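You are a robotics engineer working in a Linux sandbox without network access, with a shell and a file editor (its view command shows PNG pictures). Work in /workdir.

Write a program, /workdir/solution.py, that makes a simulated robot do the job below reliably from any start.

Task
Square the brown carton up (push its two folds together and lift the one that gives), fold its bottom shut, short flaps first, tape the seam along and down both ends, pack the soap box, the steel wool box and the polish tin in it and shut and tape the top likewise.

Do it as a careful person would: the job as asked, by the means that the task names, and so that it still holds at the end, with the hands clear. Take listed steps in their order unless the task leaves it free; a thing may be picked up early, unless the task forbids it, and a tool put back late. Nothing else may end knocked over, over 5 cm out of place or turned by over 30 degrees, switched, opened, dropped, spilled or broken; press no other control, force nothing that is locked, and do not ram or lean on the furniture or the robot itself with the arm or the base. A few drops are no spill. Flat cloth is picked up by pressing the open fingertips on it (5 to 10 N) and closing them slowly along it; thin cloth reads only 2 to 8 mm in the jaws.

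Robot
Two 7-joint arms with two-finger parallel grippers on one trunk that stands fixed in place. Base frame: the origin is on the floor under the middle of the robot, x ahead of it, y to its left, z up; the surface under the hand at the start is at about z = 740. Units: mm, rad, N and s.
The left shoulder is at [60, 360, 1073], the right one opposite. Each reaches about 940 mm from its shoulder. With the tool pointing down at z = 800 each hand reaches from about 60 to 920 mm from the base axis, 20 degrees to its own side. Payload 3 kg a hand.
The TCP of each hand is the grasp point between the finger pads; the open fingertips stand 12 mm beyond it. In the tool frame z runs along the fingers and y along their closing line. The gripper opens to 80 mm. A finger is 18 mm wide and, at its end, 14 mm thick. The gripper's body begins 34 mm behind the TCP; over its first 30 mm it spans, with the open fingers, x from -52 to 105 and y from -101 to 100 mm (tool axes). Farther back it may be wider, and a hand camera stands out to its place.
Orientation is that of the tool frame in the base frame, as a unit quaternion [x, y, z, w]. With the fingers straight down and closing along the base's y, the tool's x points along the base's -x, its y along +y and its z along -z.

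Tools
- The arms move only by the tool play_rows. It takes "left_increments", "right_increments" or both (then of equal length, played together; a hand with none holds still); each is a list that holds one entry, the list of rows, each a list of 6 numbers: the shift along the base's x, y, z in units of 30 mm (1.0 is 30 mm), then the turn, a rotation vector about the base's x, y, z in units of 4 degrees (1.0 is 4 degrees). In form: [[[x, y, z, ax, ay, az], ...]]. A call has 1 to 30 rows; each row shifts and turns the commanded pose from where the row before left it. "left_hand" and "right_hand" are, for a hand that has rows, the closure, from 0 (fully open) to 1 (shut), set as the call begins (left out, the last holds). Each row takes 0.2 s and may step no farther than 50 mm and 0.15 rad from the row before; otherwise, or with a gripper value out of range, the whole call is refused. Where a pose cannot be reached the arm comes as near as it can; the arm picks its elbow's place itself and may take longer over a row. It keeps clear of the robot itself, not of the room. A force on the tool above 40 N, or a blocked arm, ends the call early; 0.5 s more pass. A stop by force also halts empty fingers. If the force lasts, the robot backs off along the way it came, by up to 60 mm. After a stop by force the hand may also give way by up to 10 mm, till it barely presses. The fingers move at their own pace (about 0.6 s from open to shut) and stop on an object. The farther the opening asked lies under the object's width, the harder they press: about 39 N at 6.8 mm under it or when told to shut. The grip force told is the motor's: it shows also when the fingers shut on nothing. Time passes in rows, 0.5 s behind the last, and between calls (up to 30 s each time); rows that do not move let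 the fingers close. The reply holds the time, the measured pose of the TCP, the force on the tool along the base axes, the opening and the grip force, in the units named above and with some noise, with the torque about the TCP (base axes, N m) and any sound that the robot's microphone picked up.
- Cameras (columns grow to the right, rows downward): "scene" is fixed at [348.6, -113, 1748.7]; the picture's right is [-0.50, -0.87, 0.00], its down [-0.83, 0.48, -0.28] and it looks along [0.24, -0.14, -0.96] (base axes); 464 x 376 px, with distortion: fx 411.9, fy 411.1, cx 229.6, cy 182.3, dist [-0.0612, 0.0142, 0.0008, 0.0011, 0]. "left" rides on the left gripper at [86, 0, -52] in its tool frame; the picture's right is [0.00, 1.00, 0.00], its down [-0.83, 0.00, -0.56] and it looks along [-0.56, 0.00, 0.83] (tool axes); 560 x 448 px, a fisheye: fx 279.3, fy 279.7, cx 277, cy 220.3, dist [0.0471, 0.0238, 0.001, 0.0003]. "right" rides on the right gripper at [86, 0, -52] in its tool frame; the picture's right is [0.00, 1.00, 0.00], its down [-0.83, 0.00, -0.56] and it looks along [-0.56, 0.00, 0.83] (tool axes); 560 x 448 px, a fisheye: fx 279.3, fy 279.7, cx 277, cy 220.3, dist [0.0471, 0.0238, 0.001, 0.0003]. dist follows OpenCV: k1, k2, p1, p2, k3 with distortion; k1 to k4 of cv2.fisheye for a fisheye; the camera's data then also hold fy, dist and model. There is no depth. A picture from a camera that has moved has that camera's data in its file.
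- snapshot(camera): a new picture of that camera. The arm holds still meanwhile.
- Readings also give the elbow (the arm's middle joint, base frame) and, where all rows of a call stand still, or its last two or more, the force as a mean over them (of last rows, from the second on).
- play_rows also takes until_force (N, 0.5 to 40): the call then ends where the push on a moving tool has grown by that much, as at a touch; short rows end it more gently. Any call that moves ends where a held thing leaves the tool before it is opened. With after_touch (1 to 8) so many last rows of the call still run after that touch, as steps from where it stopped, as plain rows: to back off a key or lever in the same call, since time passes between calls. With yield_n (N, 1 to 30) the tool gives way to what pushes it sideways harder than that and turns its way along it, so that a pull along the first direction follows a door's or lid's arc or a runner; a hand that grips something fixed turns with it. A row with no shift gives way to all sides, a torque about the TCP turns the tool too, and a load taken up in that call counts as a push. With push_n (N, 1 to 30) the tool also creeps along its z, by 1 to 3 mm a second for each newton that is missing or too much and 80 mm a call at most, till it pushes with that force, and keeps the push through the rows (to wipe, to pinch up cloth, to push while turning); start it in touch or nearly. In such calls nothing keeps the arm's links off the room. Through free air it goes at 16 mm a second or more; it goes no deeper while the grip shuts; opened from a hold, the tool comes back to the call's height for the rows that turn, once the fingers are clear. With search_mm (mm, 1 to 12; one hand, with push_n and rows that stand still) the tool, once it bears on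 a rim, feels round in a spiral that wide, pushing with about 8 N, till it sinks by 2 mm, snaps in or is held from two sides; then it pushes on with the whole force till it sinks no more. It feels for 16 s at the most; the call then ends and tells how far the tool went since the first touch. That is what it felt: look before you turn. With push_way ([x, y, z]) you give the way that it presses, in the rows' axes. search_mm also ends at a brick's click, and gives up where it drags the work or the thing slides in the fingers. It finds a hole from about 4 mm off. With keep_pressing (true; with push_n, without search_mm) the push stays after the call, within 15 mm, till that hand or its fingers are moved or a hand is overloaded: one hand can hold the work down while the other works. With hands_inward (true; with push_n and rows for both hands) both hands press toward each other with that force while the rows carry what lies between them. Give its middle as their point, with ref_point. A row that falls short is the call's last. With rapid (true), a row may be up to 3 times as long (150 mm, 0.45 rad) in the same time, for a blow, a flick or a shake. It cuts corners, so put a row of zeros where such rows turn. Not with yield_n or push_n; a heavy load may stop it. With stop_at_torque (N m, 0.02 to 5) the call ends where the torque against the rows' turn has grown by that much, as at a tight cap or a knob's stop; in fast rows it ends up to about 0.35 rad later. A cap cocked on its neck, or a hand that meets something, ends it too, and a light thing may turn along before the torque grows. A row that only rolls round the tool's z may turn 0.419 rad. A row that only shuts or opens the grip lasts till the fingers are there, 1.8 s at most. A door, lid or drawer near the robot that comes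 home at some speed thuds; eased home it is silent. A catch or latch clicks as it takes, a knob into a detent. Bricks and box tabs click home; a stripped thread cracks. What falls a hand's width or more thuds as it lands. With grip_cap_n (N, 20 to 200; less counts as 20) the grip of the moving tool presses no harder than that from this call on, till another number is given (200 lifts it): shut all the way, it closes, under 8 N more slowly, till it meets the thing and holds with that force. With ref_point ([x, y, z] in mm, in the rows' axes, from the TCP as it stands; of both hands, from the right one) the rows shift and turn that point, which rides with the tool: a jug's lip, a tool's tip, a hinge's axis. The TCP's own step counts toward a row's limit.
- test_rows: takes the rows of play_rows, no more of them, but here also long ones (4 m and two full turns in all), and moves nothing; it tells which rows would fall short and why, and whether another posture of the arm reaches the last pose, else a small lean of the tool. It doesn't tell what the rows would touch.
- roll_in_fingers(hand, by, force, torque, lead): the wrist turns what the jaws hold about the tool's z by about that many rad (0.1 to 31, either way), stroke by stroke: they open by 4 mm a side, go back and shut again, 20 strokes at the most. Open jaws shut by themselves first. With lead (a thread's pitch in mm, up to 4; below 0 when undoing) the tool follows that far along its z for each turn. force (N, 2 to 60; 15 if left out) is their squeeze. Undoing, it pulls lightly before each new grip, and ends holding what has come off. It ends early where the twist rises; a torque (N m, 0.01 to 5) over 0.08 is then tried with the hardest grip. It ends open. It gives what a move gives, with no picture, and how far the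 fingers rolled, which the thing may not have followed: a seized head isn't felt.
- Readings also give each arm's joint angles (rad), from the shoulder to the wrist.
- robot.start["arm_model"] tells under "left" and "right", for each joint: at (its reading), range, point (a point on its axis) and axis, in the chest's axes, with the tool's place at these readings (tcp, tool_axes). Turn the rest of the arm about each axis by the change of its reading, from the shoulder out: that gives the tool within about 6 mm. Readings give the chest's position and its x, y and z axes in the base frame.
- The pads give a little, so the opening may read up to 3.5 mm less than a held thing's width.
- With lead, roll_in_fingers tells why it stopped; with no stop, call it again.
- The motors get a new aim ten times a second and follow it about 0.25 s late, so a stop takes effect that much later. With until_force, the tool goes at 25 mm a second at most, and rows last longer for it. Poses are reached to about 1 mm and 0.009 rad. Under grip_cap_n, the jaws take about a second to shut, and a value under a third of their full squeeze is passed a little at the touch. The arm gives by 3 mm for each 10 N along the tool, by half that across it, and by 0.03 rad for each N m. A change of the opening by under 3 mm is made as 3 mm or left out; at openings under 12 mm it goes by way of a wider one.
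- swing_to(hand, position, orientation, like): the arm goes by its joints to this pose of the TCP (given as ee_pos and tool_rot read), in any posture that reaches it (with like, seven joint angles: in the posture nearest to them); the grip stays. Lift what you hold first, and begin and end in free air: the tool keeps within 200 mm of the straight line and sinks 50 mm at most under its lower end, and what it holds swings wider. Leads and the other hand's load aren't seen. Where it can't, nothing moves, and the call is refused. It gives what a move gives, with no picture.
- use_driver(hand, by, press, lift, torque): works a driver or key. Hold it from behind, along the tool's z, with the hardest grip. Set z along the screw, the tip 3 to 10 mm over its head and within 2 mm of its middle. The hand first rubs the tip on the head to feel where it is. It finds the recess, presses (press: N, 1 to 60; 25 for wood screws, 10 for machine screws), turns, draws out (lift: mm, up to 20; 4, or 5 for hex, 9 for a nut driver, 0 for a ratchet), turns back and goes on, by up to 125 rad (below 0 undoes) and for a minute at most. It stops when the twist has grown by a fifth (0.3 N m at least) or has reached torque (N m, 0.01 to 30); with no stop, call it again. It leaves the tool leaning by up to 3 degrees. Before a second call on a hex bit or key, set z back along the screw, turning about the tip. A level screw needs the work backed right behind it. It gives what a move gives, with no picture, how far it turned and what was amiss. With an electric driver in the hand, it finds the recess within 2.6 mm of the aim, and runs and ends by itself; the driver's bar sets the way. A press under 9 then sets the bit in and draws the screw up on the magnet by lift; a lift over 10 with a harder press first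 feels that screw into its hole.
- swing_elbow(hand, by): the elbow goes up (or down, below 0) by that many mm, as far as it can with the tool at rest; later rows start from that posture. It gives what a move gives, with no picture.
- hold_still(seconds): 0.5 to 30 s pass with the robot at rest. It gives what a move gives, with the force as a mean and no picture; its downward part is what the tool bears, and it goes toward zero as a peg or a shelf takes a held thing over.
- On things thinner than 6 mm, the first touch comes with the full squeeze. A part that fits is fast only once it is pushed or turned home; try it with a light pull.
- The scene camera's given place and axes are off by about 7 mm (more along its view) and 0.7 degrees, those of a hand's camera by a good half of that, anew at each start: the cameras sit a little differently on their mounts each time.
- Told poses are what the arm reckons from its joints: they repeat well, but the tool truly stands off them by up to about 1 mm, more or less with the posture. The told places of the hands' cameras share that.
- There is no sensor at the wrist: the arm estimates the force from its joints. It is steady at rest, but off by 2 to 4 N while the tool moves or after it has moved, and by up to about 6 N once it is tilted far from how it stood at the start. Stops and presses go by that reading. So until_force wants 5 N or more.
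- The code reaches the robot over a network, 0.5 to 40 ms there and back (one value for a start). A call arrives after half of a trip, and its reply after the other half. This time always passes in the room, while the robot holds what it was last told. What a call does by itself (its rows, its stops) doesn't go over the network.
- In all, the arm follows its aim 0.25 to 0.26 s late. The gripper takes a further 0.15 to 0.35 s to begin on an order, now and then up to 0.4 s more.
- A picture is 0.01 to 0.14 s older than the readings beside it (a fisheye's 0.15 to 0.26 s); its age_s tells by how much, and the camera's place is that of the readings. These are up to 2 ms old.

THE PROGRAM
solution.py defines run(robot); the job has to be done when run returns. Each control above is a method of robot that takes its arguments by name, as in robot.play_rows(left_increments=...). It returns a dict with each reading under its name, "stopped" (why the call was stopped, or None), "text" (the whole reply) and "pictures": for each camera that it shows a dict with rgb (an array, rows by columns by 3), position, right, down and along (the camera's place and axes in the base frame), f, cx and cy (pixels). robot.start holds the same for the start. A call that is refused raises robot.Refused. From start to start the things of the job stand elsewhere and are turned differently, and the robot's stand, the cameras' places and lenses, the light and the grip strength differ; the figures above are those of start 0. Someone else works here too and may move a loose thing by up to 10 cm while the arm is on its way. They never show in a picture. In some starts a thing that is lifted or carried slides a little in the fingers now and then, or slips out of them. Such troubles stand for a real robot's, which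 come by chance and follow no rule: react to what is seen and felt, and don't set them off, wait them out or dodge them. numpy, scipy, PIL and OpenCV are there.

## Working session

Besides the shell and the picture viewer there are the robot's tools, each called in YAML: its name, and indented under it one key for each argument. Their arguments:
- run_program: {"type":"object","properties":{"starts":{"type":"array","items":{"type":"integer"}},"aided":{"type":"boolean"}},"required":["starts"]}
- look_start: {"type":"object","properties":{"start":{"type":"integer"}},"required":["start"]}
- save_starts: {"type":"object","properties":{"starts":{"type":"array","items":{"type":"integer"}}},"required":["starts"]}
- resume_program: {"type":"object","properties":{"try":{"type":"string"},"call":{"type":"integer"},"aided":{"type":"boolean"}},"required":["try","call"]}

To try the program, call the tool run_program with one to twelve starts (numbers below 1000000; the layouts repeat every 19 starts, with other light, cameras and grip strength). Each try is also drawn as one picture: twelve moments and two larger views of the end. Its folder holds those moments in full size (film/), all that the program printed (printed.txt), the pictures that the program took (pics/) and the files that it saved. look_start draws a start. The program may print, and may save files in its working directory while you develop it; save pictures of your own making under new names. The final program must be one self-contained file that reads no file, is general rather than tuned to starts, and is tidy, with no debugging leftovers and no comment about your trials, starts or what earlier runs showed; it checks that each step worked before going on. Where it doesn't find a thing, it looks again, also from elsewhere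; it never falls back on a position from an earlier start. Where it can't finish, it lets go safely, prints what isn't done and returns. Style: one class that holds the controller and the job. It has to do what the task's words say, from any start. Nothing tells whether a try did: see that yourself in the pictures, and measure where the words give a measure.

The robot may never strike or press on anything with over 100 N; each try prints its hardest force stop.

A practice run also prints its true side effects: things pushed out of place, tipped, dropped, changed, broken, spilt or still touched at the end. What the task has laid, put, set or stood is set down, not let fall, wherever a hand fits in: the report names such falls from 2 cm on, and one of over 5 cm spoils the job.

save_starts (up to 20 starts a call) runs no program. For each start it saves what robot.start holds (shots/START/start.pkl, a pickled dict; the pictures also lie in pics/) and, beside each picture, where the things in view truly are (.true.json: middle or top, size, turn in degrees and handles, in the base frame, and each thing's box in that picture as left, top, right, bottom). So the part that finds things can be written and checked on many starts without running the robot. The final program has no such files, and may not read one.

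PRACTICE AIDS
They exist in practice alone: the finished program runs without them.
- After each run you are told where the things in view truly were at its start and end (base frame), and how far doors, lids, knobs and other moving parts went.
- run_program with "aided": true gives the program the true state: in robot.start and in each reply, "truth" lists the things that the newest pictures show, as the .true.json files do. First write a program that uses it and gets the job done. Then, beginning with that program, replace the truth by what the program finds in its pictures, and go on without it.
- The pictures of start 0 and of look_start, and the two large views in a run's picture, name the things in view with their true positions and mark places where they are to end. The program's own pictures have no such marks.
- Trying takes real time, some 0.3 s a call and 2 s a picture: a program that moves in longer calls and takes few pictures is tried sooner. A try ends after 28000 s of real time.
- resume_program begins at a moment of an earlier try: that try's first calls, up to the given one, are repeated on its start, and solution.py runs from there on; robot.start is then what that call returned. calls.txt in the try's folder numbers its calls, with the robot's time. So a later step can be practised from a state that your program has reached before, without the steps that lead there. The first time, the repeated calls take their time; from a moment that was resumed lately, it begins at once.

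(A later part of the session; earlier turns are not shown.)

```bash
cd /workdir && cat dev/a_head.py dev/b_motion.py
```

```text
"""Sets up a flat carton, tapes its bottom, packs three goods in it and tapes its top.

Lengths are in mm and angles in degrees. A pose is a pair (position, rotation matrix) in the base
frame. On the carton, `along` is the way of its long walls and `across` points to the left of that.
"""
import itertools
from collections import namedtuple
from contextlib import suppress

import cv2
import numpy as np
from scipy.optimize import least_squares, minimize
from scipy.spatial.transform import Rotation


def unit(v):
    return np.asarray(v, float) / np.linalg.norm(v)


def sin(deg):
    return np.sin(np.radians(deg))


def cos(deg):
    return np.cos(np.radians(deg))


def wrap(deg, period=360.0):
    return (deg + period / 2) % period - period / 2


def heading(deg):
    return np.array([cos(deg), sin(deg), 0.0])


def bearing(v):
    return np.degrees(np.arctan2(v[..., 1], v[..., 0]))


def turn(axis, deg):
    return Rotation.from_rotvec(unit(axis) * np.radians(deg)).as_matrix()


def ring(radius, height=0.0):
    return np.array([radius * heading(deg) + height * Z for deg in range(0, 360, 10)])


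def corners(half, height):
    return np.array(list(itertools.product((-1, 1), repeat=3))) * half + height * Z


def area(points):
    return cv2.contourArea(cv2.convexHull(points[:, :2].astype(np.float32)))


def crossing(lines):
    """The point nearest to all these lines, each given by two of its points."""
    squares = [np.eye(3) - np.outer(unit(b - a), unit(b - a)) for a, b in lines]
    return np.linalg.solve(sum(squares), sum(square @ a for square, (a, _) in zip(squares, lines)))


def lattice(xs, ys, z):
    return np.stack(np.meshgrid(xs, ys, [z], indexing='ij'), -1)[:, :, 0].astype(float)


def tool(z, x):
    """The tool's rotation with the fingers along z and the camera on the side of x."""
    z = unit(z)
    x = unit(x - z * np.dot(x, z))
    return np.column_stack([x, np.cross(z, x), z])


def placed(point, rot, offset=(0, 0, 0)):
    """The pose that brings the fingertips' middle, or the tool's point at `offset` from it, to `point`."""
    return point - rot @ (TIP * Z + offset), rot


def shifted(pose, by):
    return pose[0] + by, pose[1]


X, Y, Z = np.eye(3)
TABLE = 740.0
TRIES = 4

# The robot: the side of each hand, how far the fingertips stand beyond the TCP, the arms' best
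# posture, and the place and turn of the carton at which both arms get all round it.
HANDS = {'left': 1, 'right': -1}
TIP = 12.0
DOWN = tool(-Z, -X)
ELBOW_UP = [0.55, -0.3, 0.0, 2.45, 0.0, 0.97, -0.2]
HANDY_SPOT, HANDY_YAW = np.array([512.0, 10.0, TABLE]), 15.0
LEAN = 25.0

# The carton: half its inner length and width, its board, the heights of its walls and flaps.
HALF_L, HALF_W, BOARD = 110.0, 75.0, 3.5
LONG_WALL, SHORT_WALL, FLAP = 101.0, 94.0, 76.0
HALF_TUBE = LONG_WALL / 2 + FLAP
STANCES = {'lying': turn(X, 90), 'bottom up': np.eye(3), 'on end': turn(Y, 90), 'upright': np.eye(3)}

# Its walls are `skew` off square; `flaps` are the bends of the far, near, left and right flap in work.
Carton = namedtuple('Carton', 'centre yaw stance skew flaps')
FLAT, OPEN, SHUT = 88.0, (0, 0, 0, 0), (90, 90, 90, 90)
SET = 0.585  # the share of a bend that a flap keeps

# The tape gun lying on its side, from under the middle of its roll; x runs from handle to nose.
GUN_PARTS = 'tape roll', 'gun handle'
GUN_HANDLE = np.array([-126.5, -24.0, 29.0])
GUN_GRIP = np.array([-72.5, -24.5, 29.0])
GUN_NOSE = np.array([114.0, -24.5, 0.0])
ROLLER_IN_HAND = DOWN.T @ ([103.5, -58.0, 28.0] - GUN_GRIP)
HANDLE, HANDLE_ON_EDGE, ROLLER, TAIL_TO_ROLL = 22.0, 32.0, 12.0, 190.0
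GUN_READY = 20, 45, 76, -140  # where it is turned upright beside the carton: along, up, slope, across

GOODS = {'soap box': (90.0, 50.0, 34.0), 'steel wool box': (100.0, 52.0, 40.0), 'polish tin': (56.0, 56.0, 32.0)}

# Colours as seen against the table: hue, its tolerance, least and greatest saturation.
BROWN, BROWN_OR_TAPE, TAPE = (-53, 14, 0.24, 0.55), (-56, 18, 0.2, 1.1), (-62, 11, 0.2, 3)
YELLOW, BLUE, RED = (-82, 10, 0.6, 3), (132, 30, 0.3, 3), (-9, 17, 0.5, 3)
GREY, METAL = (0, 181, -1, 0.14), (0, 181, -1, 0.28)

# What is found by its colour: the colour, and points that span the part which has it.
LOOKS = {
    'flat carton': (BROWN, corners((HALF_L + HALF_W, HALF_TUBE, 5), 6)),
    'soap box': (YELLOW, corners((45, 25, 17), 17)),
    'steel wool box': (BLUE, corners((50, 26, 20), 20)),
    'polish tin': (RED, ring(25, 32)),
    'tape roll': (RED, ring(38, 53)),
    'gun handle': (RED, corners((65, 9, 12), 29)),
}

BORDER = np.array([(1, 0, 1), (0, 0, 1), (-1, 0, 1), (-1, 0, 0), (-1, 0, -1), (0, 0, -1), (1, 0, -1), (1, 0, 0)])
ACROSS = np.arange(-14, 15)
FAIR_MATCH, CLEAR_MATCH = 1.2, 1.45


class Trouble(Exception):
    """A step did not work."""


class Packer:
    """The controller and the job."""

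    def __init__(self, robot):
        self.robot = robot
        self.readings = dict(robot.start)
        self.aim = {hand: self.pose(hand) for hand in HANDS}
        self.mounts = {camera: np.zeros(6) for camera in (*HANDS, 'scene')}
        self.spot = self.flat_spot = HANDY_SPOT
        self.edge = self.rightmost = self.carton = self.gun_home = None
        self.places = {}
        self.aside = {}
        self.held = {}
        self.packed = set()
        self.heard = ''
        self.knocks = 0

    # ---------------------------------------------------------------- moving

    def pose(self, hand):
        return (np.array(self.readings[hand + '_ee_pos'], float),
                Rotation.from_quat(self.readings[hand + '_tool_rot']).as_matrix())

    def width(self, hand):
        return self.readings[hand + '_width']

    def call(self, control, aim, **arguments):
        """Runs a control that should bring the hands to `aim`."""
        try:
            self.readings.update(control(**arguments))
        except self.robot.Refused as refusal:
            raise Trouble(refusal) from None
        self.heard += self.readings.pop('heard', '')
        if self.readings['stopped'] or 'out of reach' in self.readings['text']:
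            self.aim = {hand: self.pose(hand) for hand in HANDS}
            self.knocks += any(words in self.readings['text'] for words in ('passed its limit', 'blocked'))
            raise Trouble(self.readings['stopped'] or 'a pose was out of reach')
        self.aim.update(aim)

    def play(self, path, grip=None, guard=None):
        """Plays one station a row. Both hands always get rows, so that a resting one keeps its push."""
        for first in range(0, len(path), 30):
            stations = [self.aim, *path[first:first + 30]]
            arguments = {hand + '_hand': float(np.clip(1 - width / 80, 0, 1)) for hand, width in (grip or {}).items()}
            if guard:
                arguments['until_force'] = guard
            for hand in HANDS:
                poses = [station[hand] for station in stations]
                arguments[hand + '_increments'] = [[
                    np.r_[(p1 - p0) / 30, Rotation.from_matrix(r1 @ r0.T).as_rotvec(degrees=True) / 4].tolist()
                    for (p0, r0), (p1, r1) in zip(poses, poses[1:])]]
            self.call(self.robot.play_rows, stations[-1], **arguments)

    def move(self, *stations, step=45, twist=8.0, rest=1, grip=None, guard=None):
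        """Goes through stations ({hand: pose}) at `step` mm and `twist` degrees a row at most.

        `grip` gives new openings. With `guard` it goes slowly, and a touch of that many N is a Trouble.
        """
        path, now = [], dict(self.aim)
        for station in stations:
            legs = {hand: (p - now[hand][0], Rotation.from_matrix(r @ now[hand][1].T).as_rotvec())
                    for hand, (p, r) in {**now, **station}.items()}
            rows = int(max(max(np.linalg.norm(d) / step, np.degrees(np.linalg.norm(w)) / twist)
                           for d, w in legs.values())) + 1
            path += [{hand: (now[hand][0] + d * t, Rotation.from_rotvec(w * t).as_matrix() @ now[hand][1])
                      for hand, (d, w) in legs.items()} for t in np.arange(1, rows + 1) / rows]
            now.update(station)
        self.play(path + [now] * rest, grip, guard)

    def by(self, **shifts):
        """The station that lies at these shifts from the hands' present aims."""
        return {hand: shifted(self.aim[hand], shift) for hand, shift in shifts.items()}

    def grip(self, hand, width):
        self.move(rest=5, grip={hand: width})

    def wait(self, seconds):
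        self.move(rest=5 * seconds)

    def settle(self, hand):
        """Brings the arm back to its elbow-up posture, from which it drifts while it works."""
        position, rot = self.aim[hand]
        self.call(self.robot.swing_to, {}, hand=hand, position=position.tolist(),
                  orientation=Rotation.from_matrix(rot).as_quat().tolist(), like=ELBOW_UP)

    def lookout(self, hand, height, aside=140, inward=40, ahead=-85):
        """A pose from which this hand's camera looks down on the work from the robot's side."""
        return self.spot + [ahead, aside * HANDS[hand], height], turn(Z, -inward * HANDS[hand]) @ DOWN

    def stand_by(self, height, hands=HANDS, **view):
        self.move({hand: self.lookout(hand, height, **view) for hand in hands}, grip={hand: 80 for hand in hands})
        for hand in hands:
            self.settle(hand)
```

```bash
cd /workdir && cat dev/d_job.py | sed -n 1,330p
```

```text
    @property
    def along(self):
        return heading(self.carton.yaw)

    @property
    def across(self):
        return heading(self.carton.yaw + 90)

    @property
    def rim(self):
        """The height of the creases of the long flaps in work."""
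        return LONG_WALL + (BOARD / 2 if self.carton.stance == 'upright' else FLAP)

    def at(self, along, across, up):
        return self.carton.centre + along * self.along + across * self.across + up * Z

    def is_at(self, spot, yaw, tolerance):
        return np.linalg.norm(self.carton.centre - spot) < tolerance and abs(self.carton.yaw - yaw) < tolerance / 3

    # ---------------------------------------------------------------- taking and setting down

    def take(self, hand, name, parts, grasp, width, hover):
        """Hovers till the thing's parts are seen where grasp() expects them, then grips and lifts it."""
        for _ in range(TRIES):
            self.move({hand: shifted(grasp(), 190 * Z)}, {hand: shifted(grasp(), hover)}, grip={hand: 80})
            for part in parts:
                self.find(part, hand)
            if np.linalg.norm(grasp()[0] + hover - self.aim[hand][0]) < 15:
                break
        else:
            raise Trouble(f'the {name} is not seen from close by')
        self.move({hand: shifted(grasp(), 65 * Z)}, grip={hand: width + 24}, step=30)
        self.move({hand: grasp()}, step=5, guard=10)
        self.clasp(hand, name, width)
        for part in parts:
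            del self.places[part]

    def clasp(self, hand, name, width):
        self.grip(hand, 0)
        if not 0.55 * width < self.width(hand) < width + 4:
            raise Trouble(f'the {name} is not in the fingers')
        self.held[hand] = name, self.aim[hand]

    def set_down(self, hand, *stations, slack=20):
        """Lowers what the hand holds through these stations, or till it stands on something, and lets go."""
        with suppress(Trouble):
            self.move(*stations, step=5, guard=12)
        self.grip(hand, self.width(hand) + slack)
        del self.held[hand]
        self.move(self.by(**{hand: 40 * Z}), step=14, rest=0)

    def put_back(self, hand):
        """Sets what the hand holds down where it came from."""
        name, grasp = self.held[hand]
        low, high = self.gun_way(self.gun_home) if name == 'tape gun' else ([grasp], [shifted(grasp, up * Z) for up in (50, 220)])
        nearest = np.argmin([np.linalg.norm(position - self.aim[hand][0]) for position, _ in high])
        self.move(*[{hand: pose} for pose in high[nearest::-1]], step=25, twist=6)
        self.set_down(hand, *[{hand: pose} for pose in low[::-1]], slack=26)
        self.move(self.by(**{hand: 130 * Z - 30 * X}))
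        if name == 'tape gun':
            position, rot = self.gun_home
            for part, offset in zip(GUN_PARTS, (0, GUN_HANDLE * [1, 1, 0])):
                self.places[part] = position + rot @ DOWN.T @ (offset - GUN_GRIP), 0

    def pick(self, name, lean=0):
        """Lifts a good with the left hand, whose fingers lean by `lean` toward the camera's side."""
        length, width, height = GOODS[name]

        def grasp():
            centre, yaw = self.places[name]
            easy = 140 + wrap(bearing(self.aim['left'][1][:, 0]) - 140) / 10
            side = heading(140 if length == width else easy + wrap(yaw - easy, 180))
            off_middle = 10 if lean and length > width else 0
            return placed(centre + (height - 15) * Z + off_middle * side, tool(side * sin(lean) - Z * cos(lean), side))

        if name not in self.places:
            self.find_fallen(name)
        self.take('left', name, [name], grasp, width, 80 * Z)
        if self.width('left') < (width + height) / 2:
            self.lay_flat(height, width)
            raise Trouble(f'the {name} stood on its side')
        self.move(self.by(left=80 * Z), step=25, rest=0)

    def lay_flat(self, width, height):
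        """Grips the good between the fingers by its very top and tilts it till it sinks onto its broad side."""
        position, rot = self.aim['left']
        side = unit(rot[:, 0] * [1, 1, 0])
        foot = np.r_[position[:2], TABLE] + np.cross(side, Z) * width / 2
        top = np.r_[position[:2], TABLE + height - 8] - foot
        upright, *tilting = [{'left': placed(foot + tilt @ top, tilt @ tool(-Z, side))} for tilt in (turn(side, 9 * k) for k in range(6))]
        self.grip('left', width + 12)
        self.move(upright, step=10)
        self.grip('left', 0)
        self.set_down('left', *tilting, slack=46)

    def put_aside(self, name):
        self.pick(name)
        down = placed(self.aside[name] + (GOODS[name][2] - 14) * Z, DOWN)
        self.move({'left': shifted(down, 80 * Z)}, {'left': shifted(down, 50 * Z)})
        self.set_down('left', {'left': down})
        self.move(self.by(left=90 * Z))
        self.places[name] = self.aside[name], 0.0
        self.find(name, 'left')

    def in_the_way(self):
        """The goods that are not yet aside, the leftmost first, so that none is carried over another."""
        place = {name: self.places[name][0] if name in self.places else 1000 * Y for name in GOODS}
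        return sorted((name for name in GOODS if np.linalg.norm(place[name] - self.aside[name]) > 30), key=lambda name: -place[name][1])

    def clear_table(self):
        for name in self.in_the_way():
            self.attempt(self.put_aside, name)
        if self.in_the_way():
            raise Trouble('a good is still in the way')

    # ---------------------------------------------------------------- setting the carton up

    def slide_flat(self):
        """Presses on the flat carton with both hands and slides it to where there is room."""
        def press(up):
            return {'left': placed(self.at(-135, 0, 8 + up), tool(-Z, -self.along)),
                    'right': placed(self.at(115, 0, 12.5 + up), tool(-Z, self.along))}

        self.stand_by(350, aside=230, inward=10, ahead=-60)
        self.find('flat carton', 'right')
        centre, yaw = self.places['flat carton']
        self.carton = Carton(centre, wrap(yaw + 90, 180) - 90, 'lying', FLAT, OPEN)
        self.move(press(130), press(45), grip={'left': 70, 'right': 70})
        self.move(press(6), step=5, guard=10)
        self.move(press(-3), step=2)
        self.carton = self.carton._replace(centre=self.flat_spot, yaw=-90.0)
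        self.move(press(-3), step=12, twist=2)
        self.move(press(50), step=15, rest=0)
        self.stand_by(280)
        self.locate()
        if not self.is_at(self.flat_spot, -90, 20):
            raise Trouble('the flat carton did not slide along')
        self.calibrate()
        self.stand_by(280)

    def at_folds(self, angle, gap=0.0, up=0.0):
        """Both hands' fingertips against the folds of the lying carton, its short walls raised by `angle`."""
        angles, *columns = zip((12, -6, 0, 6, 0), (20, -6, 0, 4, 0), (30, -1, 0, 3, 0), (50, -1, 0, 3, 0), (60, 0, 0, 3, 1),
                               (90, 7.5, 30, 3, 1), (101, 16, 30, 3, 2), (112, 38, 30, 1, 3), (120, 38, 30, 0, 0.5))
        back, lean, push, down = (np.interp(angle, angles, column) for column in columns)
        middle = self.at(-HALF_W * sin(self.carton.skew), 0, up)
        left = middle - (HALF_L + back + gap) * self.along + (18 * sin(lean) + 2.2) * Z
        right = middle + (HALF_L + 2 * HALF_W * cos(angle) - push + gap) * self.along + (4 + 2 * HALF_W * sin(angle) - down) * Z
        return {'left': placed(left, tool(self.along * sin(lean) - Z * cos(lean), -self.along), -9 * X),
                'right': placed(right, tool(-self.along * sin(15) - Z * cos(15), self.along), -9 * X)}

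    def square_up(self):
        """Pushes the folds together, lifts the one that gives and bends the walls on, so that they keep square."""
        def right(*angles, gap=0.0, up=0.0):
            return [{'right': self.at_folds(angle, gap, up)['right']} for angle in angles]

        first = max(2, 90 - self.carton.skew)
        self.move(self.at_folds(first, 60, 190), self.at_folds(first, 16, 40), grip={'left': 45, 'right': 45})
        self.move(self.at_folds(first, 16, 4), step=5, guard=10)
        self.move(self.at_folds(first, 16), *[self.at_folds(first + more) for more in (0, 3, 6, 10)], step=2.5)
        self.move(*[self.at_folds(angle) for angle in range(20, 91, 10) if angle > first + 10], step=8)
        self.move(self.at_folds(101), self.at_folds(112), step=6)
        self.move(self.by(left=90 * Z - 120 * self.along), step=25, rest=0)
        self.move(*right(120, 128, 135), step=6)
        self.wait(12)
        self.move(*right(125, 115, 105, 95, gap=2, up=5), *right(90, gap=13, up=11), step=8, rest=0)
        self.move(self.by(left=120 * Z, right=50 * Z + 20 * self.along), step=30, rest=0)
        self.stand_by(330)
        self.locate(centre=self.at(-HALF_W * sin(self.carton.skew), 0, 0), skew=0.0)
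        if abs(self.carton.skew) > 7:
            raise Trouble('the carton is not square')

    def quarter_turn(self, inward, half, heights, hold=(0, 0), start=45, shift=np.zeros(3)):
        """Squeezes the carton between the two walls `half` from its middle and rolls its top away from the robot.

        The left hand pushes along `inward`. The middle is at `heights` before and after, the fingers touch
        at `hold` (away, up) from it, and the hands begin turned by `start`. It ends shifted by `shift`.
        """
        middle = self.at(0, 0, heights[0])
        way = turn(inward, start) @ -Z

        def squeeze(gap, part=0.0, up=0.0):
            station, rolled = {}, turn(inward, -90 * part)
            moved = self.at(0, 0, heights[0] * cos(90 * part) + heights[1] * sin(90 * part) + up) + shift * part
            for hand, side in HANDS.items():
                touch = middle + hold[0] * np.cross(Z, inward) + hold[1] * Z - side * inward * (half + gap)
                p, rot = placed(touch, tool(side * inward * cos(24) + way * sin(24), -way), 9 * X)
                station[hand] = moved + rolled @ (p - middle), rolled @ rot
            return station

        self.move(squeeze(55, up=170), squeeze(12), grip={'left': 64, 'right': 64}, step=25, rest=0)
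        self.move(squeeze(-3.5), step=4)
        self.move(*[squeeze(-3.5, part, 12) for part in np.linspace(0, 1, 16)], step=14, rest=0)
        self.move(squeeze(-3.5, 1, 1), step=4)
        self.move(squeeze(12, 1, 1), step=5, rest=0)
        self.move(squeeze(60, 1, 160), rest=0)
        self.stand_by(370)

    def stand_bottom_up(self):
        self.quarter_turn(self.along, HALF_L + BOARD, (HALF_W + BOARD, HALF_TUBE), (0, 8), 35, self.spot - self.carton.centre)
        self.locate(centre=self.spot, yaw=self.carton.yaw + 180, stance='bottom up')

    def bring_to_spot(self, offset=0):
        """Pinches the left long flap and carries the open carton, just over the table, to the work spot."""
        def pinch(out, up=0.0):
            way = Z * cos(self.carton.flaps[2]) - self.across * sin(self.carton.flaps[2])
            return {'left': (self.at(0, HALF_W + BOARD / 2, self.rim + up) + (FLAP - 18 + out) * way, tool(-way, self.along))}

        for _ in range(2):
            if self.is_at(self.spot + offset, HANDY_YAW, 15) or self.carton.flaps[2] > 60:
                return
            lift = 14 if self.carton.flaps[2] > -20 else 2
            self.move({**pinch(45, 20), 'right': self.lookout('right', 370, 310)}, pinch(45), grip={'left': 40})
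            self.move(pinch(0), step=5, guard=10)
            self.grip('left', 0)
            self.move(pinch(0, lift), step=7, rest=0)
            self.carton = self.carton._replace(centre=self.spot + offset, yaw=HANDY_YAW)
            self.move(pinch(0, lift), step=15, twist=5)
            self.move(pinch(0), step=5)
            self.grip('left', 40)
            self.move(pinch(70), step=25, rest=0)
            self.stand_by(self.rim + 193)
            self.locate()

    def turn_upright(self):
        end = HALF_L + BOARD
        if self.carton.stance == 'bottom up':
            self.quarter_turn(-self.across, HALF_W + BOARD, (HALF_TUBE, end))
            self.locate(stance='on end')
            self.spot = self.spot - 14 * X  # behind the low carton the hands need more room
        self.quarter_turn(-self.across, HALF_W + BOARD, (end, (LONG_WALL + BOARD) / 2), (-12, 0), 62, self.spot - self.carton.centre)
        self.locate(centre=self.spot, stance='upright', flaps=OPEN)

    # ---------------------------------------------------------------- the flaps

    def fold_short_flaps(self):
        """Bends both short flaps far into the carton and holds them, so that they spring back about level."""
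        opening, lean, deepest = dict.fromkeys(HANDS, 80), dict.fromkeys(HANDS, 14), 147
        if self.carton.stance == 'upright':
            opening['left'], lean['left'] = 54, 0  # so the hand takes less room behind the low carton
            deepest = 134  # the goods are in the way

        def press(angle, gap=0.0, up=0.0):
            station = {}
            radius = np.interp(angle, [0, 90], [58, 40])
            for hand, side in HANDS.items():
                inward, tilt = -side * self.along, np.interp(angle, [0, 40], [0, lean[hand]])
                rot = tool(inward * sin(tilt) - Z * cos(tilt), np.cross(inward, Z))
                spread = inward * cos(tilt) + Z * sin(tilt)
                way, outer = inward * sin(angle) + Z * cos(angle), Z * sin(angle) - inward * cos(angle)
                finger = max(0, -14 * spread @ outer, 20 - 0.35 * (angle + tilt))
                crease = self.at(side * (HALF_L + BOARD / 2), 0, self.rim - BOARD + up)
                station[hand] = placed(crease + radius * way + (BOARD / 2 + gap + finger) * outer - opening[hand] / 2 * spread, rot)
            return station

        self.bring_to_spot()
        first = min(*self.carton.flaps[:2], 40)
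        self.move(press(first, 6, 40), grip=opening, step=35)
        self.move(press(first, 6), step=5, guard=10)
        self.move(*[press(angle) for angle in np.linspace(first, deepest, 22)])
        self.wait(12)
        self.move(*[press(angle) for angle in np.linspace(deepest, 60, 9)], press(35, 5, 45), rest=0)
        self.stand_by(self.rim + 193)
        self.locate(flaps=(SET * deepest, SET * deepest, *self.carton.flaps[2:]))
        if min(self.carton.flaps[:2]) < SET * deepest - 5.5:
            raise Trouble('a short flap sprang back up')

    def on_long_flaps(self, angle, radius, gap, face, steep):
        """Both hands' fingertips on the long flaps' outer (face = 1) or inner (face = -1) sides."""
        station = {}
        for hand, side in HANDS.items():
            inward = -side * self.across
            rot = tool(inward * cos(steep) - Z * sin(steep), -inward)
            normal = face * (Z * sin(angle) - inward * cos(angle))
            touch = self.at(0, side * (HALF_W + BOARD / 2), self.rim) + radius * (inward * sin(angle) + Z * cos(angle))
            station[hand] = placed(touch + normal * (BOARD / 2 + gap + 9 * abs(rot[:, 0] @ normal)), rot)
        return station

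    def spread_long_flaps(self):
        """Bends the long flaps outward, out of the way of the hand that packs."""
        def press(angle, radius=58, gap=0):
            return self.on_long_flaps(angle, radius, gap, -1, 60)

        self.bring_to_spot()
        self.move(press(0, 130, 5), press(0, 95, 18), grip={'left': 60, 'right': 60})
        self.move(press(0, gap=18), step=5, guard=10)
        self.move(*[press(angle, 58 + angle / 8) for angle in np.linspace(0, -75, 13)], step=10)
        self.wait(5)
        self.move(press(-50, 55), press(-25, 60), press(-15, 130), step=25, rest=0)
        self.stand_by(self.rim + 193)
        self.locate(flaps=(0, 0, -41, -41))
        if max(self.carton.flaps[2:]) > -32:
            raise Trouble('a long flap sprang back up')

    def holding(self, along, across, skew, steep, press):
        """The open left hand pressing on the shut flaps, its fingers' line `skew` off the seam."""
        inward = heading(self.carton.yaw - 90 + skew)
        rot = tool(inward * cos(steep) - Z * sin(steep), -inward)
        return {'left': placed(self.at(along, across, self.rim + BOARD / 2 - press), rot, 9 * X)}

    def fold_long_flaps(self):
        """Folds both long flaps down and leaves the left hand holding them both."""
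        def press(angles, gap=-1.0):
            return {hand: self.on_long_flaps(angle, np.interp(angle, [-50, 0, 90], [66, 60, 40]), gap, 1,
                                             np.interp(angle, [0, 90], [55, 48]))[hand] for hand, angle in angles.items()}

        def fold(angles, goal):
            return [press({hand: angle + (goal - angle) * part for hand, angle in angles.items()}) for part in np.linspace(0, 1, 17)]

        def reach_and_fold(hands, goal):
            angles = {hand: min(angle, 60) - 3 for hand, angle in zip(HANDS, self.carton.flaps[2:]) if hand in hands}
            self.move(*[{hand: shifted(pose, HANDS[hand] * out * self.across + up * Z) for hand, pose in press(angles, 12).items()}
                        for out, up in ((20, 90), (20, 0), (0, 0))], step=25, rest=0)
            self.move(*fold(angles, goal), rest=0)

        self.bring_to_spot()
        if self.carton.stance == 'upright' and min(self.carton.flaps[2:]) < 20:
            # The short flaps still stand up a little and would jam the long ones: the right hand holds them down.
            level = placed(self.at(0, -40, self.rim - 2), tool(-Z, -self.across))
            self.move({'right': shifted(level, 110 * Z)}, {'right': shifted(level, 35 * Z)}, step=30)
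            self.move({'right': level}, step=5, guard=10)
            reach_and_fold(['left'], 40)
            self.move(self.by(right=120 * Z), step=25, rest=0)
            reach_and_fold(['right'], 40)
            self.move(*fold(dict.fromkeys(HANDS, 40), 80), rest=0)
        else:
            reach_and_fold(HANDS, 80)
        self.move(press({'left': 90}, -5), press({'right': 90}, -5), step=3)  # in turn, or their edges would butt
        self.wait(3)
        if max(self.pose(hand)[0][2] - self.aim[hand][0][2] for hand in HANDS) > 8:
```

```bash
cd /workdir && cat dev/d_job.py | sed -n 330,680p
```

```text
        if max(self.pose(hand)[0][2] - self.aim[hand][0][2] for hand in HANDS) > 8:
            raise Trouble('a long flap did not go down')
        self.move(self.by(left=50 * Z + 10 * self.across), self.holding(-48, 6, 26, 60, -50), step=20, rest=0)
        self.move(self.holding(-48, 0, 26, 60, -8), step=8, rest=0)
        self.move(self.holding(-48, 0, 26, 60, 6), step=3)
        self.move(self.by(right=20 * Z), self.by(right=90 * Z - 80 * self.across), step=15, rest=0)

    # ---------------------------------------------------------------- taping

    def handle_in_fingers(self):
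        return self.coloured(self.look('right')[0]['tint'], RED)

    def gun_at(self, along, up, slope, across=0):
        """The hand's pose that has the gun's roller there, `up` from the shut flaps, and its handle at `slope`."""
        return placed(self.at(along, across, self.rim + BOARD / 2 + up),
                      tool(self.across, Z * sin(slope) - self.along * cos(slope)), ROLLER_IN_HAND - TIP * Z)

    def gun_way(self, grasp):
        """The poses that tip the nose-heavy gun on its nose, and those that carry it over the table to the carton."""
        position, rot = grasp
        nose = position + rot @ DOWN.T @ (GUN_NOSE - GUN_GRIP)
        tipping = [(nose + tipped @ (position - nose), tipped @ rot) for tipped in (turn(rot[:, 1], 7.5 * k) for k in range(5))]
        (x, y, z), rot = shifted(tipping[-1], 40 * Z)
        lane, beside = self.edge + 160, self.spot[1] - 300
        return tipping, [*[(np.array([*point, z]), rot) for point in ((x, y), (lane, y), (lane, beside))],
                         (np.array([lane, beside, z]), turn(self.across, 30) @ tool(-Z, -self.along)), self.gun_at(*GUN_READY)]

    def drag_gun(self, roll, shift):
        """Presses on the gun's roll, with the hand turned away from the wall or the carton, and draws it along."""
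        along, across, _ = (roll - self.carton.centre) @ turn(Z, self.carton.yaw)
        if shift[1] > 0:
            rot = turn(X, -25) @ DOWN
        elif abs(along) - HALF_L < -across - HALF_W:
            rot = tool(self.across * sin(32) - Z * cos(32), -self.across)
        else:
            rot = tool(-Z, along * self.along)
        on_roll = placed(roll + 10 * unit(shift), rot)
        self.move({'right': self.lookout('right', 370, 310, 60, 100)}, {'right': shifted(on_roll, 210 * Z)},
                  {'right': shifted(on_roll, 100 * Z)}, grip={'right': 0})
        with suppress(Trouble):
            self.move({'right': on_roll}, step=3, guard=7)
        self.move(self.by(right=-2.5 * Z))
        self.move(self.by(right=shift * Y), self.by(right=shift), step=8)

    def tip_gun(self, roll, way):
        """Strokes across the top of the roll, as it is if the gun stands on edge, so that the gun lies down."""
        side = unit(np.cross(way, Z))
        top = placed(np.r_[roll[:2], TABLE + 90], tool(np.cross(way, side) - Z, -np.sign(way[0]) * way))
        self.move(*[{'right': shifted(top, up * Z - 62 * side)} for up in (220, 100)], grip={'right': 0})
        self.move(*[{'right': shifted(top, up * Z + over * side)} for over, up in ((-62, 0), (-42, 0), (45, 28))], step=5, guard=10)

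    def lay_gun(self, tail, way, turn_over=False, height=27):
        """Lifts the gun by its tail, in a grip so light that it hangs, and lays it down with its nose ahead."""
        side = np.sign(way @ heading(30))
        lean = np.interp(tail[0], [260, 340], [20, 0])  # near the trunk the hand can't point straight down
        grasp = np.r_[(tail + 20 * way)[:2], TABLE + height], turn(Y, lean) @ tool(-Z, -side * way)
        yaw = 180 * ((side > 0) == turn_over)
        arc = [(np.array([self.edge + 340 - 330 * sin(swing), self.spot[1] - 340, TABLE + 30 + 290 * cos(swing)]),
                turn(Y, -min(45, 90 - swing)) @ turn(Z, yaw) @ DOWN) for swing in range(15, 91, 5)]
        self.move({'right': shifted(grasp, 200 * Z)}, {'right': shifted(grasp, 65 * Z)}, grip={'right': HANDLE_ON_EDGE + 28})
        self.move({'right': grasp}, step=5, guard=10)
        self.clasp('right', 'gun handle', HANDLE_ON_EDGE)
        self.grip('right', self.width('right') - 5.5)
        self.move(self.by(right=(357 - height) * Z + 170 * way * [1, 1, 0]),
                  {'right': (arc[0][0] + [-80, 0, 50], turn(Z, yaw / 2) @ DOWN)}, {'right': shifted(arc[0], 40 * Z)}, step=20)
        self.move(*[{'right': pose} for pose in arc], step=10)
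        self.set_down('right', {})

    def recover_gun(self):
        """Gets a gun that fell to lie as it should: clear of the carton, its nose ahead and its red core up."""
        lying = False
        for _ in range(TRIES):
            pictures = []
            for ahead, aside, lean in ((150, 350, 0), (150, 180, 0), (-50, 180, 20), (-50, 350, 20)):
                self.move({'right': (self.spot + [ahead, -aside, 370], turn(Y, lean) @ DOWN)}, grip={'right': 80})
                self.settle('right')
                pictures += self.look('right')
            carton, match = self.measure(pictures[1:], self.carton._replace(flaps=SHUT))
            if match > FAIR_MATCH:  # the gun may have pushed it
                self.carton = carton._replace(flaps=self.carton.flaps)
            tail, way = self.sight_gun(pictures)
            middle, roll = tail + 120 * way, tail + TAIL_TO_ROLL * way
            core = self.sight('tape roll', pictures, (*roll[:2], TABLE), (150, 150))
            if tail[2] > TABLE + self.rim + 10 and np.linalg.norm(tail - self.aim['left'][0]) > 150:
                self.lay_gun(tail, way, height=max((tail + 20 * way)[2] - TABLE - 6, self.rim + 16))
            elif (middle - self.carton.centre) @ self.across > -200 or min(tail[1], middle[1]) < self.rightmost:
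                self.drag_gun(roll, [self.edge + 170, self.spot[1] - 310, middle[2]] - middle)
            elif core and -100 < bearing(way) < 60:
                self.places.update({'tape roll': core, 'gun handle': (np.r_[(tail + 65 * way)[:2], TABLE], 0)})
                return
            elif core or lying and abs(way[2]) < 0.4:
                self.lay_gun(tail, way, turn_over=not core)
            else:
                self.tip_gun(roll, way)
                lying = True
            self.move(self.by(right=200 * Z), {'right': self.lookout('right', 370, 350, 60, 150)})
        raise Trouble('the tape gun does not lie right')

    def lift_gun(self):
        """Takes the gun and brings it beside the carton. Returns how its handle showed in the fingers at first."""
        def grasp():
            roll, handle = (self.places[part][0] for part in GUN_PARTS)
            lie = turn(Z, bearing(handle - roll) - bearing(GUN_HANDLE))
            if (roll + lie @ GUN_GRIP)[1] < self.rightmost - 5:
                del self.places['tape roll']
                raise Trouble('the tape gun lies too near the wall')
            return roll + lie @ GUN_GRIP, lie @ DOWN

        if not all(part in self.places for part in GUN_PARTS):
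            self.recover_gun()
        self.take('right', 'tape gun', GUN_PARTS, grasp, HANDLE, 170 * Z - 30 * X)
        self.gun_home = self.gun_home or self.aim['right']
        handle = self.handle_in_fingers()
        tipping, (lifted, *carrying, _) = self.gun_way(self.aim['right'])
        self.move(*[{'right': pose} for pose in (*tipping, lifted)], step=8, rest=0)
        self.move(*[{'right': pose} for pose in carrying], step=22, twist=6, rest=0)
        return handle

    def take_gun(self):
        handle = self.lift_gun()
        self.roll(GUN_READY, step=22, twist=6)
        if (handle ^ self.handle_in_fingers()).sum() > 0.21 * handle.sum():
            raise Trouble('the tape gun slid in the fingers')

    def stow_gun(self):
        if 'right' not in self.held and 'tape roll' not in self.places:
            self.lift_gun()
        if 'right' in self.held:
            self.put_back('right')
            self.find('tape roll', 'right')

    def roll(self, *points, step=6, twist=4.5, **options):
        """Leads the gun's roller through points (along, up, slope). Returns by how much (along, up) it ends off its aim."""
        self.move(*[{'right': self.gun_at(*point)} for point in points], step=step, twist=twist, **options)
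        if abs(self.width('right') - HANDLE) > 3:
            raise Trouble('the tape gun twisted in the fingers')
        reached, aimed = (p + rot @ ROLLER_IN_HAND for p, rot in (self.pose('right'), self.aim['right']))
        return np.array([self.along, Z]) @ (reached - aimed)

    def feel(self, along, up, slope, push):
        """Pushes the roller into a face by the vector `push` and returns the point at which it just touches."""
        aim, free = np.array([along, up]) + push, self.roll()
        for _ in range(5):
            given = self.roll((*aim, slope), step=2.5, rest=3) - free
            if -given @ unit(push) > 0.5 * np.linalg.norm(push) or self.width('right') > HANDLE + 0.8:  # the arm or the grip gives
                return aim + given
            aim += 0.5 * np.array(push)
        raise Trouble('the roller did not meet the carton')

    def tape(self):
        """Rolls the tape up the far wall, along the seam and down the near wall, and cuts it there."""
        end, self.heard = HALF_L + BOARD + ROLLER, ''
        self.move(self.holding(-48, 0, 26, 60, 6), step=3, rest=0)
        self.roll((95, 45, 76), (end + 10, 30, 76), step=25)
        self.roll((end + 10, -20, 76), (end + 5, -47, 76), step=5, guard=10)
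        self.carton = self.carton._replace(centre=self.at(self.feel(end, -47, 76, (-7.0, 0))[0] + 1 - end, 0, 0))
        for more in range(0, 10, 2):  # steeper and firmer, till the tape is heard to take
            self.roll((end - 9 - more / 2, -47, 77 + more), rest=3)
            if 'rip' in self.heard:
                break
        self.roll((end - 10, -30, 74), (end - 10, -12, 68), step=4, rest=0)
        self.roll((end - 5, -2, 68), (end - 1, 6, 70), (end - 9, 17, 74), (98, 19, 76), step=4, rest=0)
        top = self.feel(98, ROLLER - 1, 76, (0, -3.0))[1]
        self.roll((97, top - 2.5, 76), (60, top - 2.7, 72), step=5)
        self.move(self.by(left=16 * Z), self.holding(0, 54, 0, 46, -10), step=12, rest=0)
        self.move(self.holding(0, 54, 0, 46, 7), step=3)
        self.roll((-30, top - 3.3, 58), (-104, top - 4.7, 43), step=10)
        self.roll((-108, top + 5, 45), (-end - 3, top + 5, 50), (-end - 12, 2, 50), (-end - 10, -21, 42), rest=0)
        near = self.feel(-end, -23, 30, (3.5, 0))[0]
        self.roll((near + 4, -27, 30), (near + 4.5, -47, 30), step=4, rest=2)
        for slope in (50, 53, 56, 59):
            self.roll((near + 4, -47, slope))
            if 'snap' in self.heard:
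                break
        self.roll((-end - 25, -40, slope), step=10, rest=0)
        self.roll((-end - 25, 50, 70), step=25, rest=0)
        self.move(self.by(left=20 * Z), step=10, rest=0)
        self.move({**self.by(left=110 * Z + 110 * self.across), 'right': self.gun_at(*GUN_READY)}, step=25, rest=0)

    def tape_contrast(self, picture, along, up):
        """How much the tape's track differs there from the board on both its sides; 0 if it is hidden."""
        bands = np.array([[self.at(along, middle + across, self.rim + BOARD / 2 + up) for across in range(-8, 9)]
                          for middle in (0, -42, 42)])
        track, *sides = np.median(self.tint_at(picture, bands), 1)
        return np.linalg.norm(sides - track, axis=1).min() * self.visible(picture, bands, self.boards(self.carton._replace(skew=0))).all()

    def inspect_tape(self):
        """Looks at the seam and at both ends: the tape must show all along its way."""
        pictures = self.look()
        for side in (1, -1):
            inward = -self.across * cos(35) - side * self.along * sin(35)
            view = placed(self.at(210 * side, 115, self.rim + 115), tool(inward * cos(80) - Z * sin(80), -inward), (86, 0, -64))
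            self.move({'left': view, 'right': self.lookout('right', 330, 310)})
            pictures += self.look('left')
        for side, (along, up) in itertools.product((1, -1), ((114, -34), (114, -22), (114, -10), *((k, 1) for k in range(5, 110, 19)))):
            if max(self.tape_contrast(picture, side * along, up) for picture in pictures) < 0.04:
                raise Trouble('the tape has a gap')

    def seal(self):
        self.fold_long_flaps()
        self.attempt(self.take_gun, hands=['right'])
        try:
            self.tape()
        except Trouble:
            self.back_off(['right'])  # the left hand still holds the carton against the tape's pull
            raise
        with suppress(Trouble):  # the seam holds even if the gun doesn't get back
            self.attempt(self.stow_gun, hands=['right'])
        self.stand_by(self.rim + 193)
        self.locate(flaps=SHUT)
        self.inspect_tape()
        self.stand_by(self.rim + 193)

    # ---------------------------------------------------------------- packing

    def inside(self, up, end=0):
        """The left hand in the carton. Tilted, its fingers reach toward the far (1) or near (-1) end."""
        tilt = np.interp(end, [-1, 0, 1], [-18, 0, 11])
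        rot = turn(self.across, -tilt) @ tool(self.across * sin(LEAN) - Z * cos(LEAN), self.across)
        return {'left': placed(self.at(1.33 * tilt, 21, BOARD + up), rot)}

    def look_inside(self, name):
        """How far along the carton a good lies in it, or None."""
        length, width, height = GOODS[name]
        self.move({**self.inside(225), 'right': self.lookout('right', 300, 330)}, step=30)
        cells = lattice(np.arange(-HALF_L, HALF_L), np.arange(-HALF_W, HALF_W), height + 2 * BOARD)
        picture, = self.look('left')
        covered = cells[self.coloured(self.tint_at(picture, self.carton.centre + cells @ turn(Z, self.carton.yaw).T), LOOKS[name][0])]
        if len(covered) > length * width / 5:
            return np.median(covered[:, 0])
        found = name == 'polish tin' and self.sight_rim(picture, self.at(0, 0, 2 * BOARD), (100, 100))
        return (found[0] - self.carton.centre) @ self.along if found else None

    def fetch(self, name):
        """Brings a good over the carton's middle. For one that fell right beside it, the carton makes room."""
        if name not in self.places:
            self.find_fallen(name)
        if HALF_W < (self.places[name][0] - self.carton.centre) @ self.across < 235:
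            self.bring_to_spot(-110 * Y)
            self.put_aside(name)
            self.stand_by(self.rim + 193)
            self.bring_to_spot()
        self.pick(name, LEAN)
        self.move({'left': shifted(self.inside(215)['left'], 185 * self.across)}, self.inside(215), self.inside(130))

    def pack(self, name, end):
        """Sets a good on the carton's floor: in the middle (end = 0), or slid to an end by opening the fingers."""
        def on_floor(toward, up=0):
            return self.inside(height - 12 + up + np.interp(toward, [-1, 0, 1], [7, 0, 4.5]), toward)

        _, width, height = GOODS[name]
        self.bring_to_spot()
        along = self.look_inside(name)
        if along is None:
            self.fetch(name)
        elif along * end < 12 * abs(end) or name not in self.packed and abs(along) < 40:
            self.packed.add(name)
            toward = np.interp(along, [-24, 0, 15], [-1, 0, 1])
            self.move(self.inside(130), grip={'left': width + 13})
            self.move(on_floor(toward, 25), on_floor(toward), step=5, guard=15)
            self.clasp('left', name, width)
        if 'left' in self.held:
            self.move(on_floor(end, 20), step=5, guard=15)
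            self.set_down('left', on_floor(end), slack=18 if end else 9)
            self.packed.add(name)
        if end:
            self.move(self.inside(65), self.inside(57, -end), grip={'left': 0}, step=10, twist=5)
            self.move(self.inside(height - 2, -end), step=5, guard=15, rest=0)
            self.move(self.inside(22, end / 2), step=6, twist=4)
            self.grip('left', 35)
            self.grip('left', 76)
            self.move(self.inside(32), grip={'left': 55}, step=4)
        self.move(self.inside(225), step=30, rest=0)
        self.stand_by(self.rim + 193)
        self.locate()
        along = self.look_inside(name)
        self.stand_by(self.rim + 193)
        if along is None or along * end < 68 * abs(end):
            raise Trouble(f'the {name} is not in its place in the carton')

    # ---------------------------------------------------------------- the job

    def back_off(self, hands):
        """Brings these hands clear; what they hold goes back to where they took it."""
        with suppress(Trouble):
            self.wait(1)
        for hand in hands:
            if hand in self.held and self.width(hand) < 15:
                del self.held[hand]
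        with suppress(Trouble):
            self.move(rest=5, grip={hand: self.width(hand) + 20 for hand in hands if hand not in self.held})
        with suppress(Trouble):
            self.move(self.by(**{hand: 25 * Z - 10 * self.aim[hand][1][:, 2] for hand in hands}), step=8, rest=0)
        for hand in hands:
            with suppress(self.robot.Refused):
                self.robot.swing_elbow(hand=hand, by=200)
        with suppress(Trouble):
            self.move(self.by(**{hand: max(0, TABLE + 330 - self.aim[hand][0][2]) * Z for hand in hands}), step=20)
        for hand in hands:
            if hand in self.held:
                with suppress(Trouble):
                    self.move(self.by(**{hand: 120 * Z}), step=20)
                    self.put_back(hand)
        with suppress(Trouble):
            self.stand_by(370, [hand for hand in hands if hand not in self.held], aside=140 if self.carton and len(hands) > 1 else 310)

    def attempt(self, step, *arguments, hands=HANDS):
        """Does a step. After a trouble it brings the hands clear, looks at the carton and tries again."""
        for tried in range(1, TRIES + 1):
            try:
                return step(*arguments)
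            except Trouble:
                self.back_off(hands)
                if tried == TRIES or self.knocks >= TRIES:
                    raise
                if self.carton and hands is HANDS:
                    with suppress(Trouble):
                        self.locate()

    def steps(self):
        return [('looking over the table', self.survey),
                ('moving the goods out of the way', self.clear_table),
                ('sliding the carton to a free place', self.slide_flat),
                ('squaring the carton up', self.square_up),
                ('standing it bottom up', self.stand_bottom_up),
                ('folding the short bottom flaps', self.fold_short_flaps),
                ('shutting and taping the bottom', self.seal),
                ('putting the tape gun down', self.stow_gun),
                ('turning the carton upright', self.turn_upright),
                ('opening its top wide', self.spread_long_flaps),
                *[(f'packing the {name}', self.pack, name, end) for name, end in zip(GOODS, (-1, 1, 0))],
                ('folding the short top flaps', self.fold_short_flaps),
                ('shutting and taping the top', self.seal),
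                ('putting the tape gun back', self.stow_gun)]

    def run(self):
        steps = self.steps()
        for done, (_, *step) in enumerate(steps):
            try:
                self.attempt(*step)
            except Trouble as trouble:
                print(f'Stopped: {trouble}. Not done:', ', '.join(title for title, *_ in steps[done:]) + '.')
                return
        print('The carton is packed and taped.')
```

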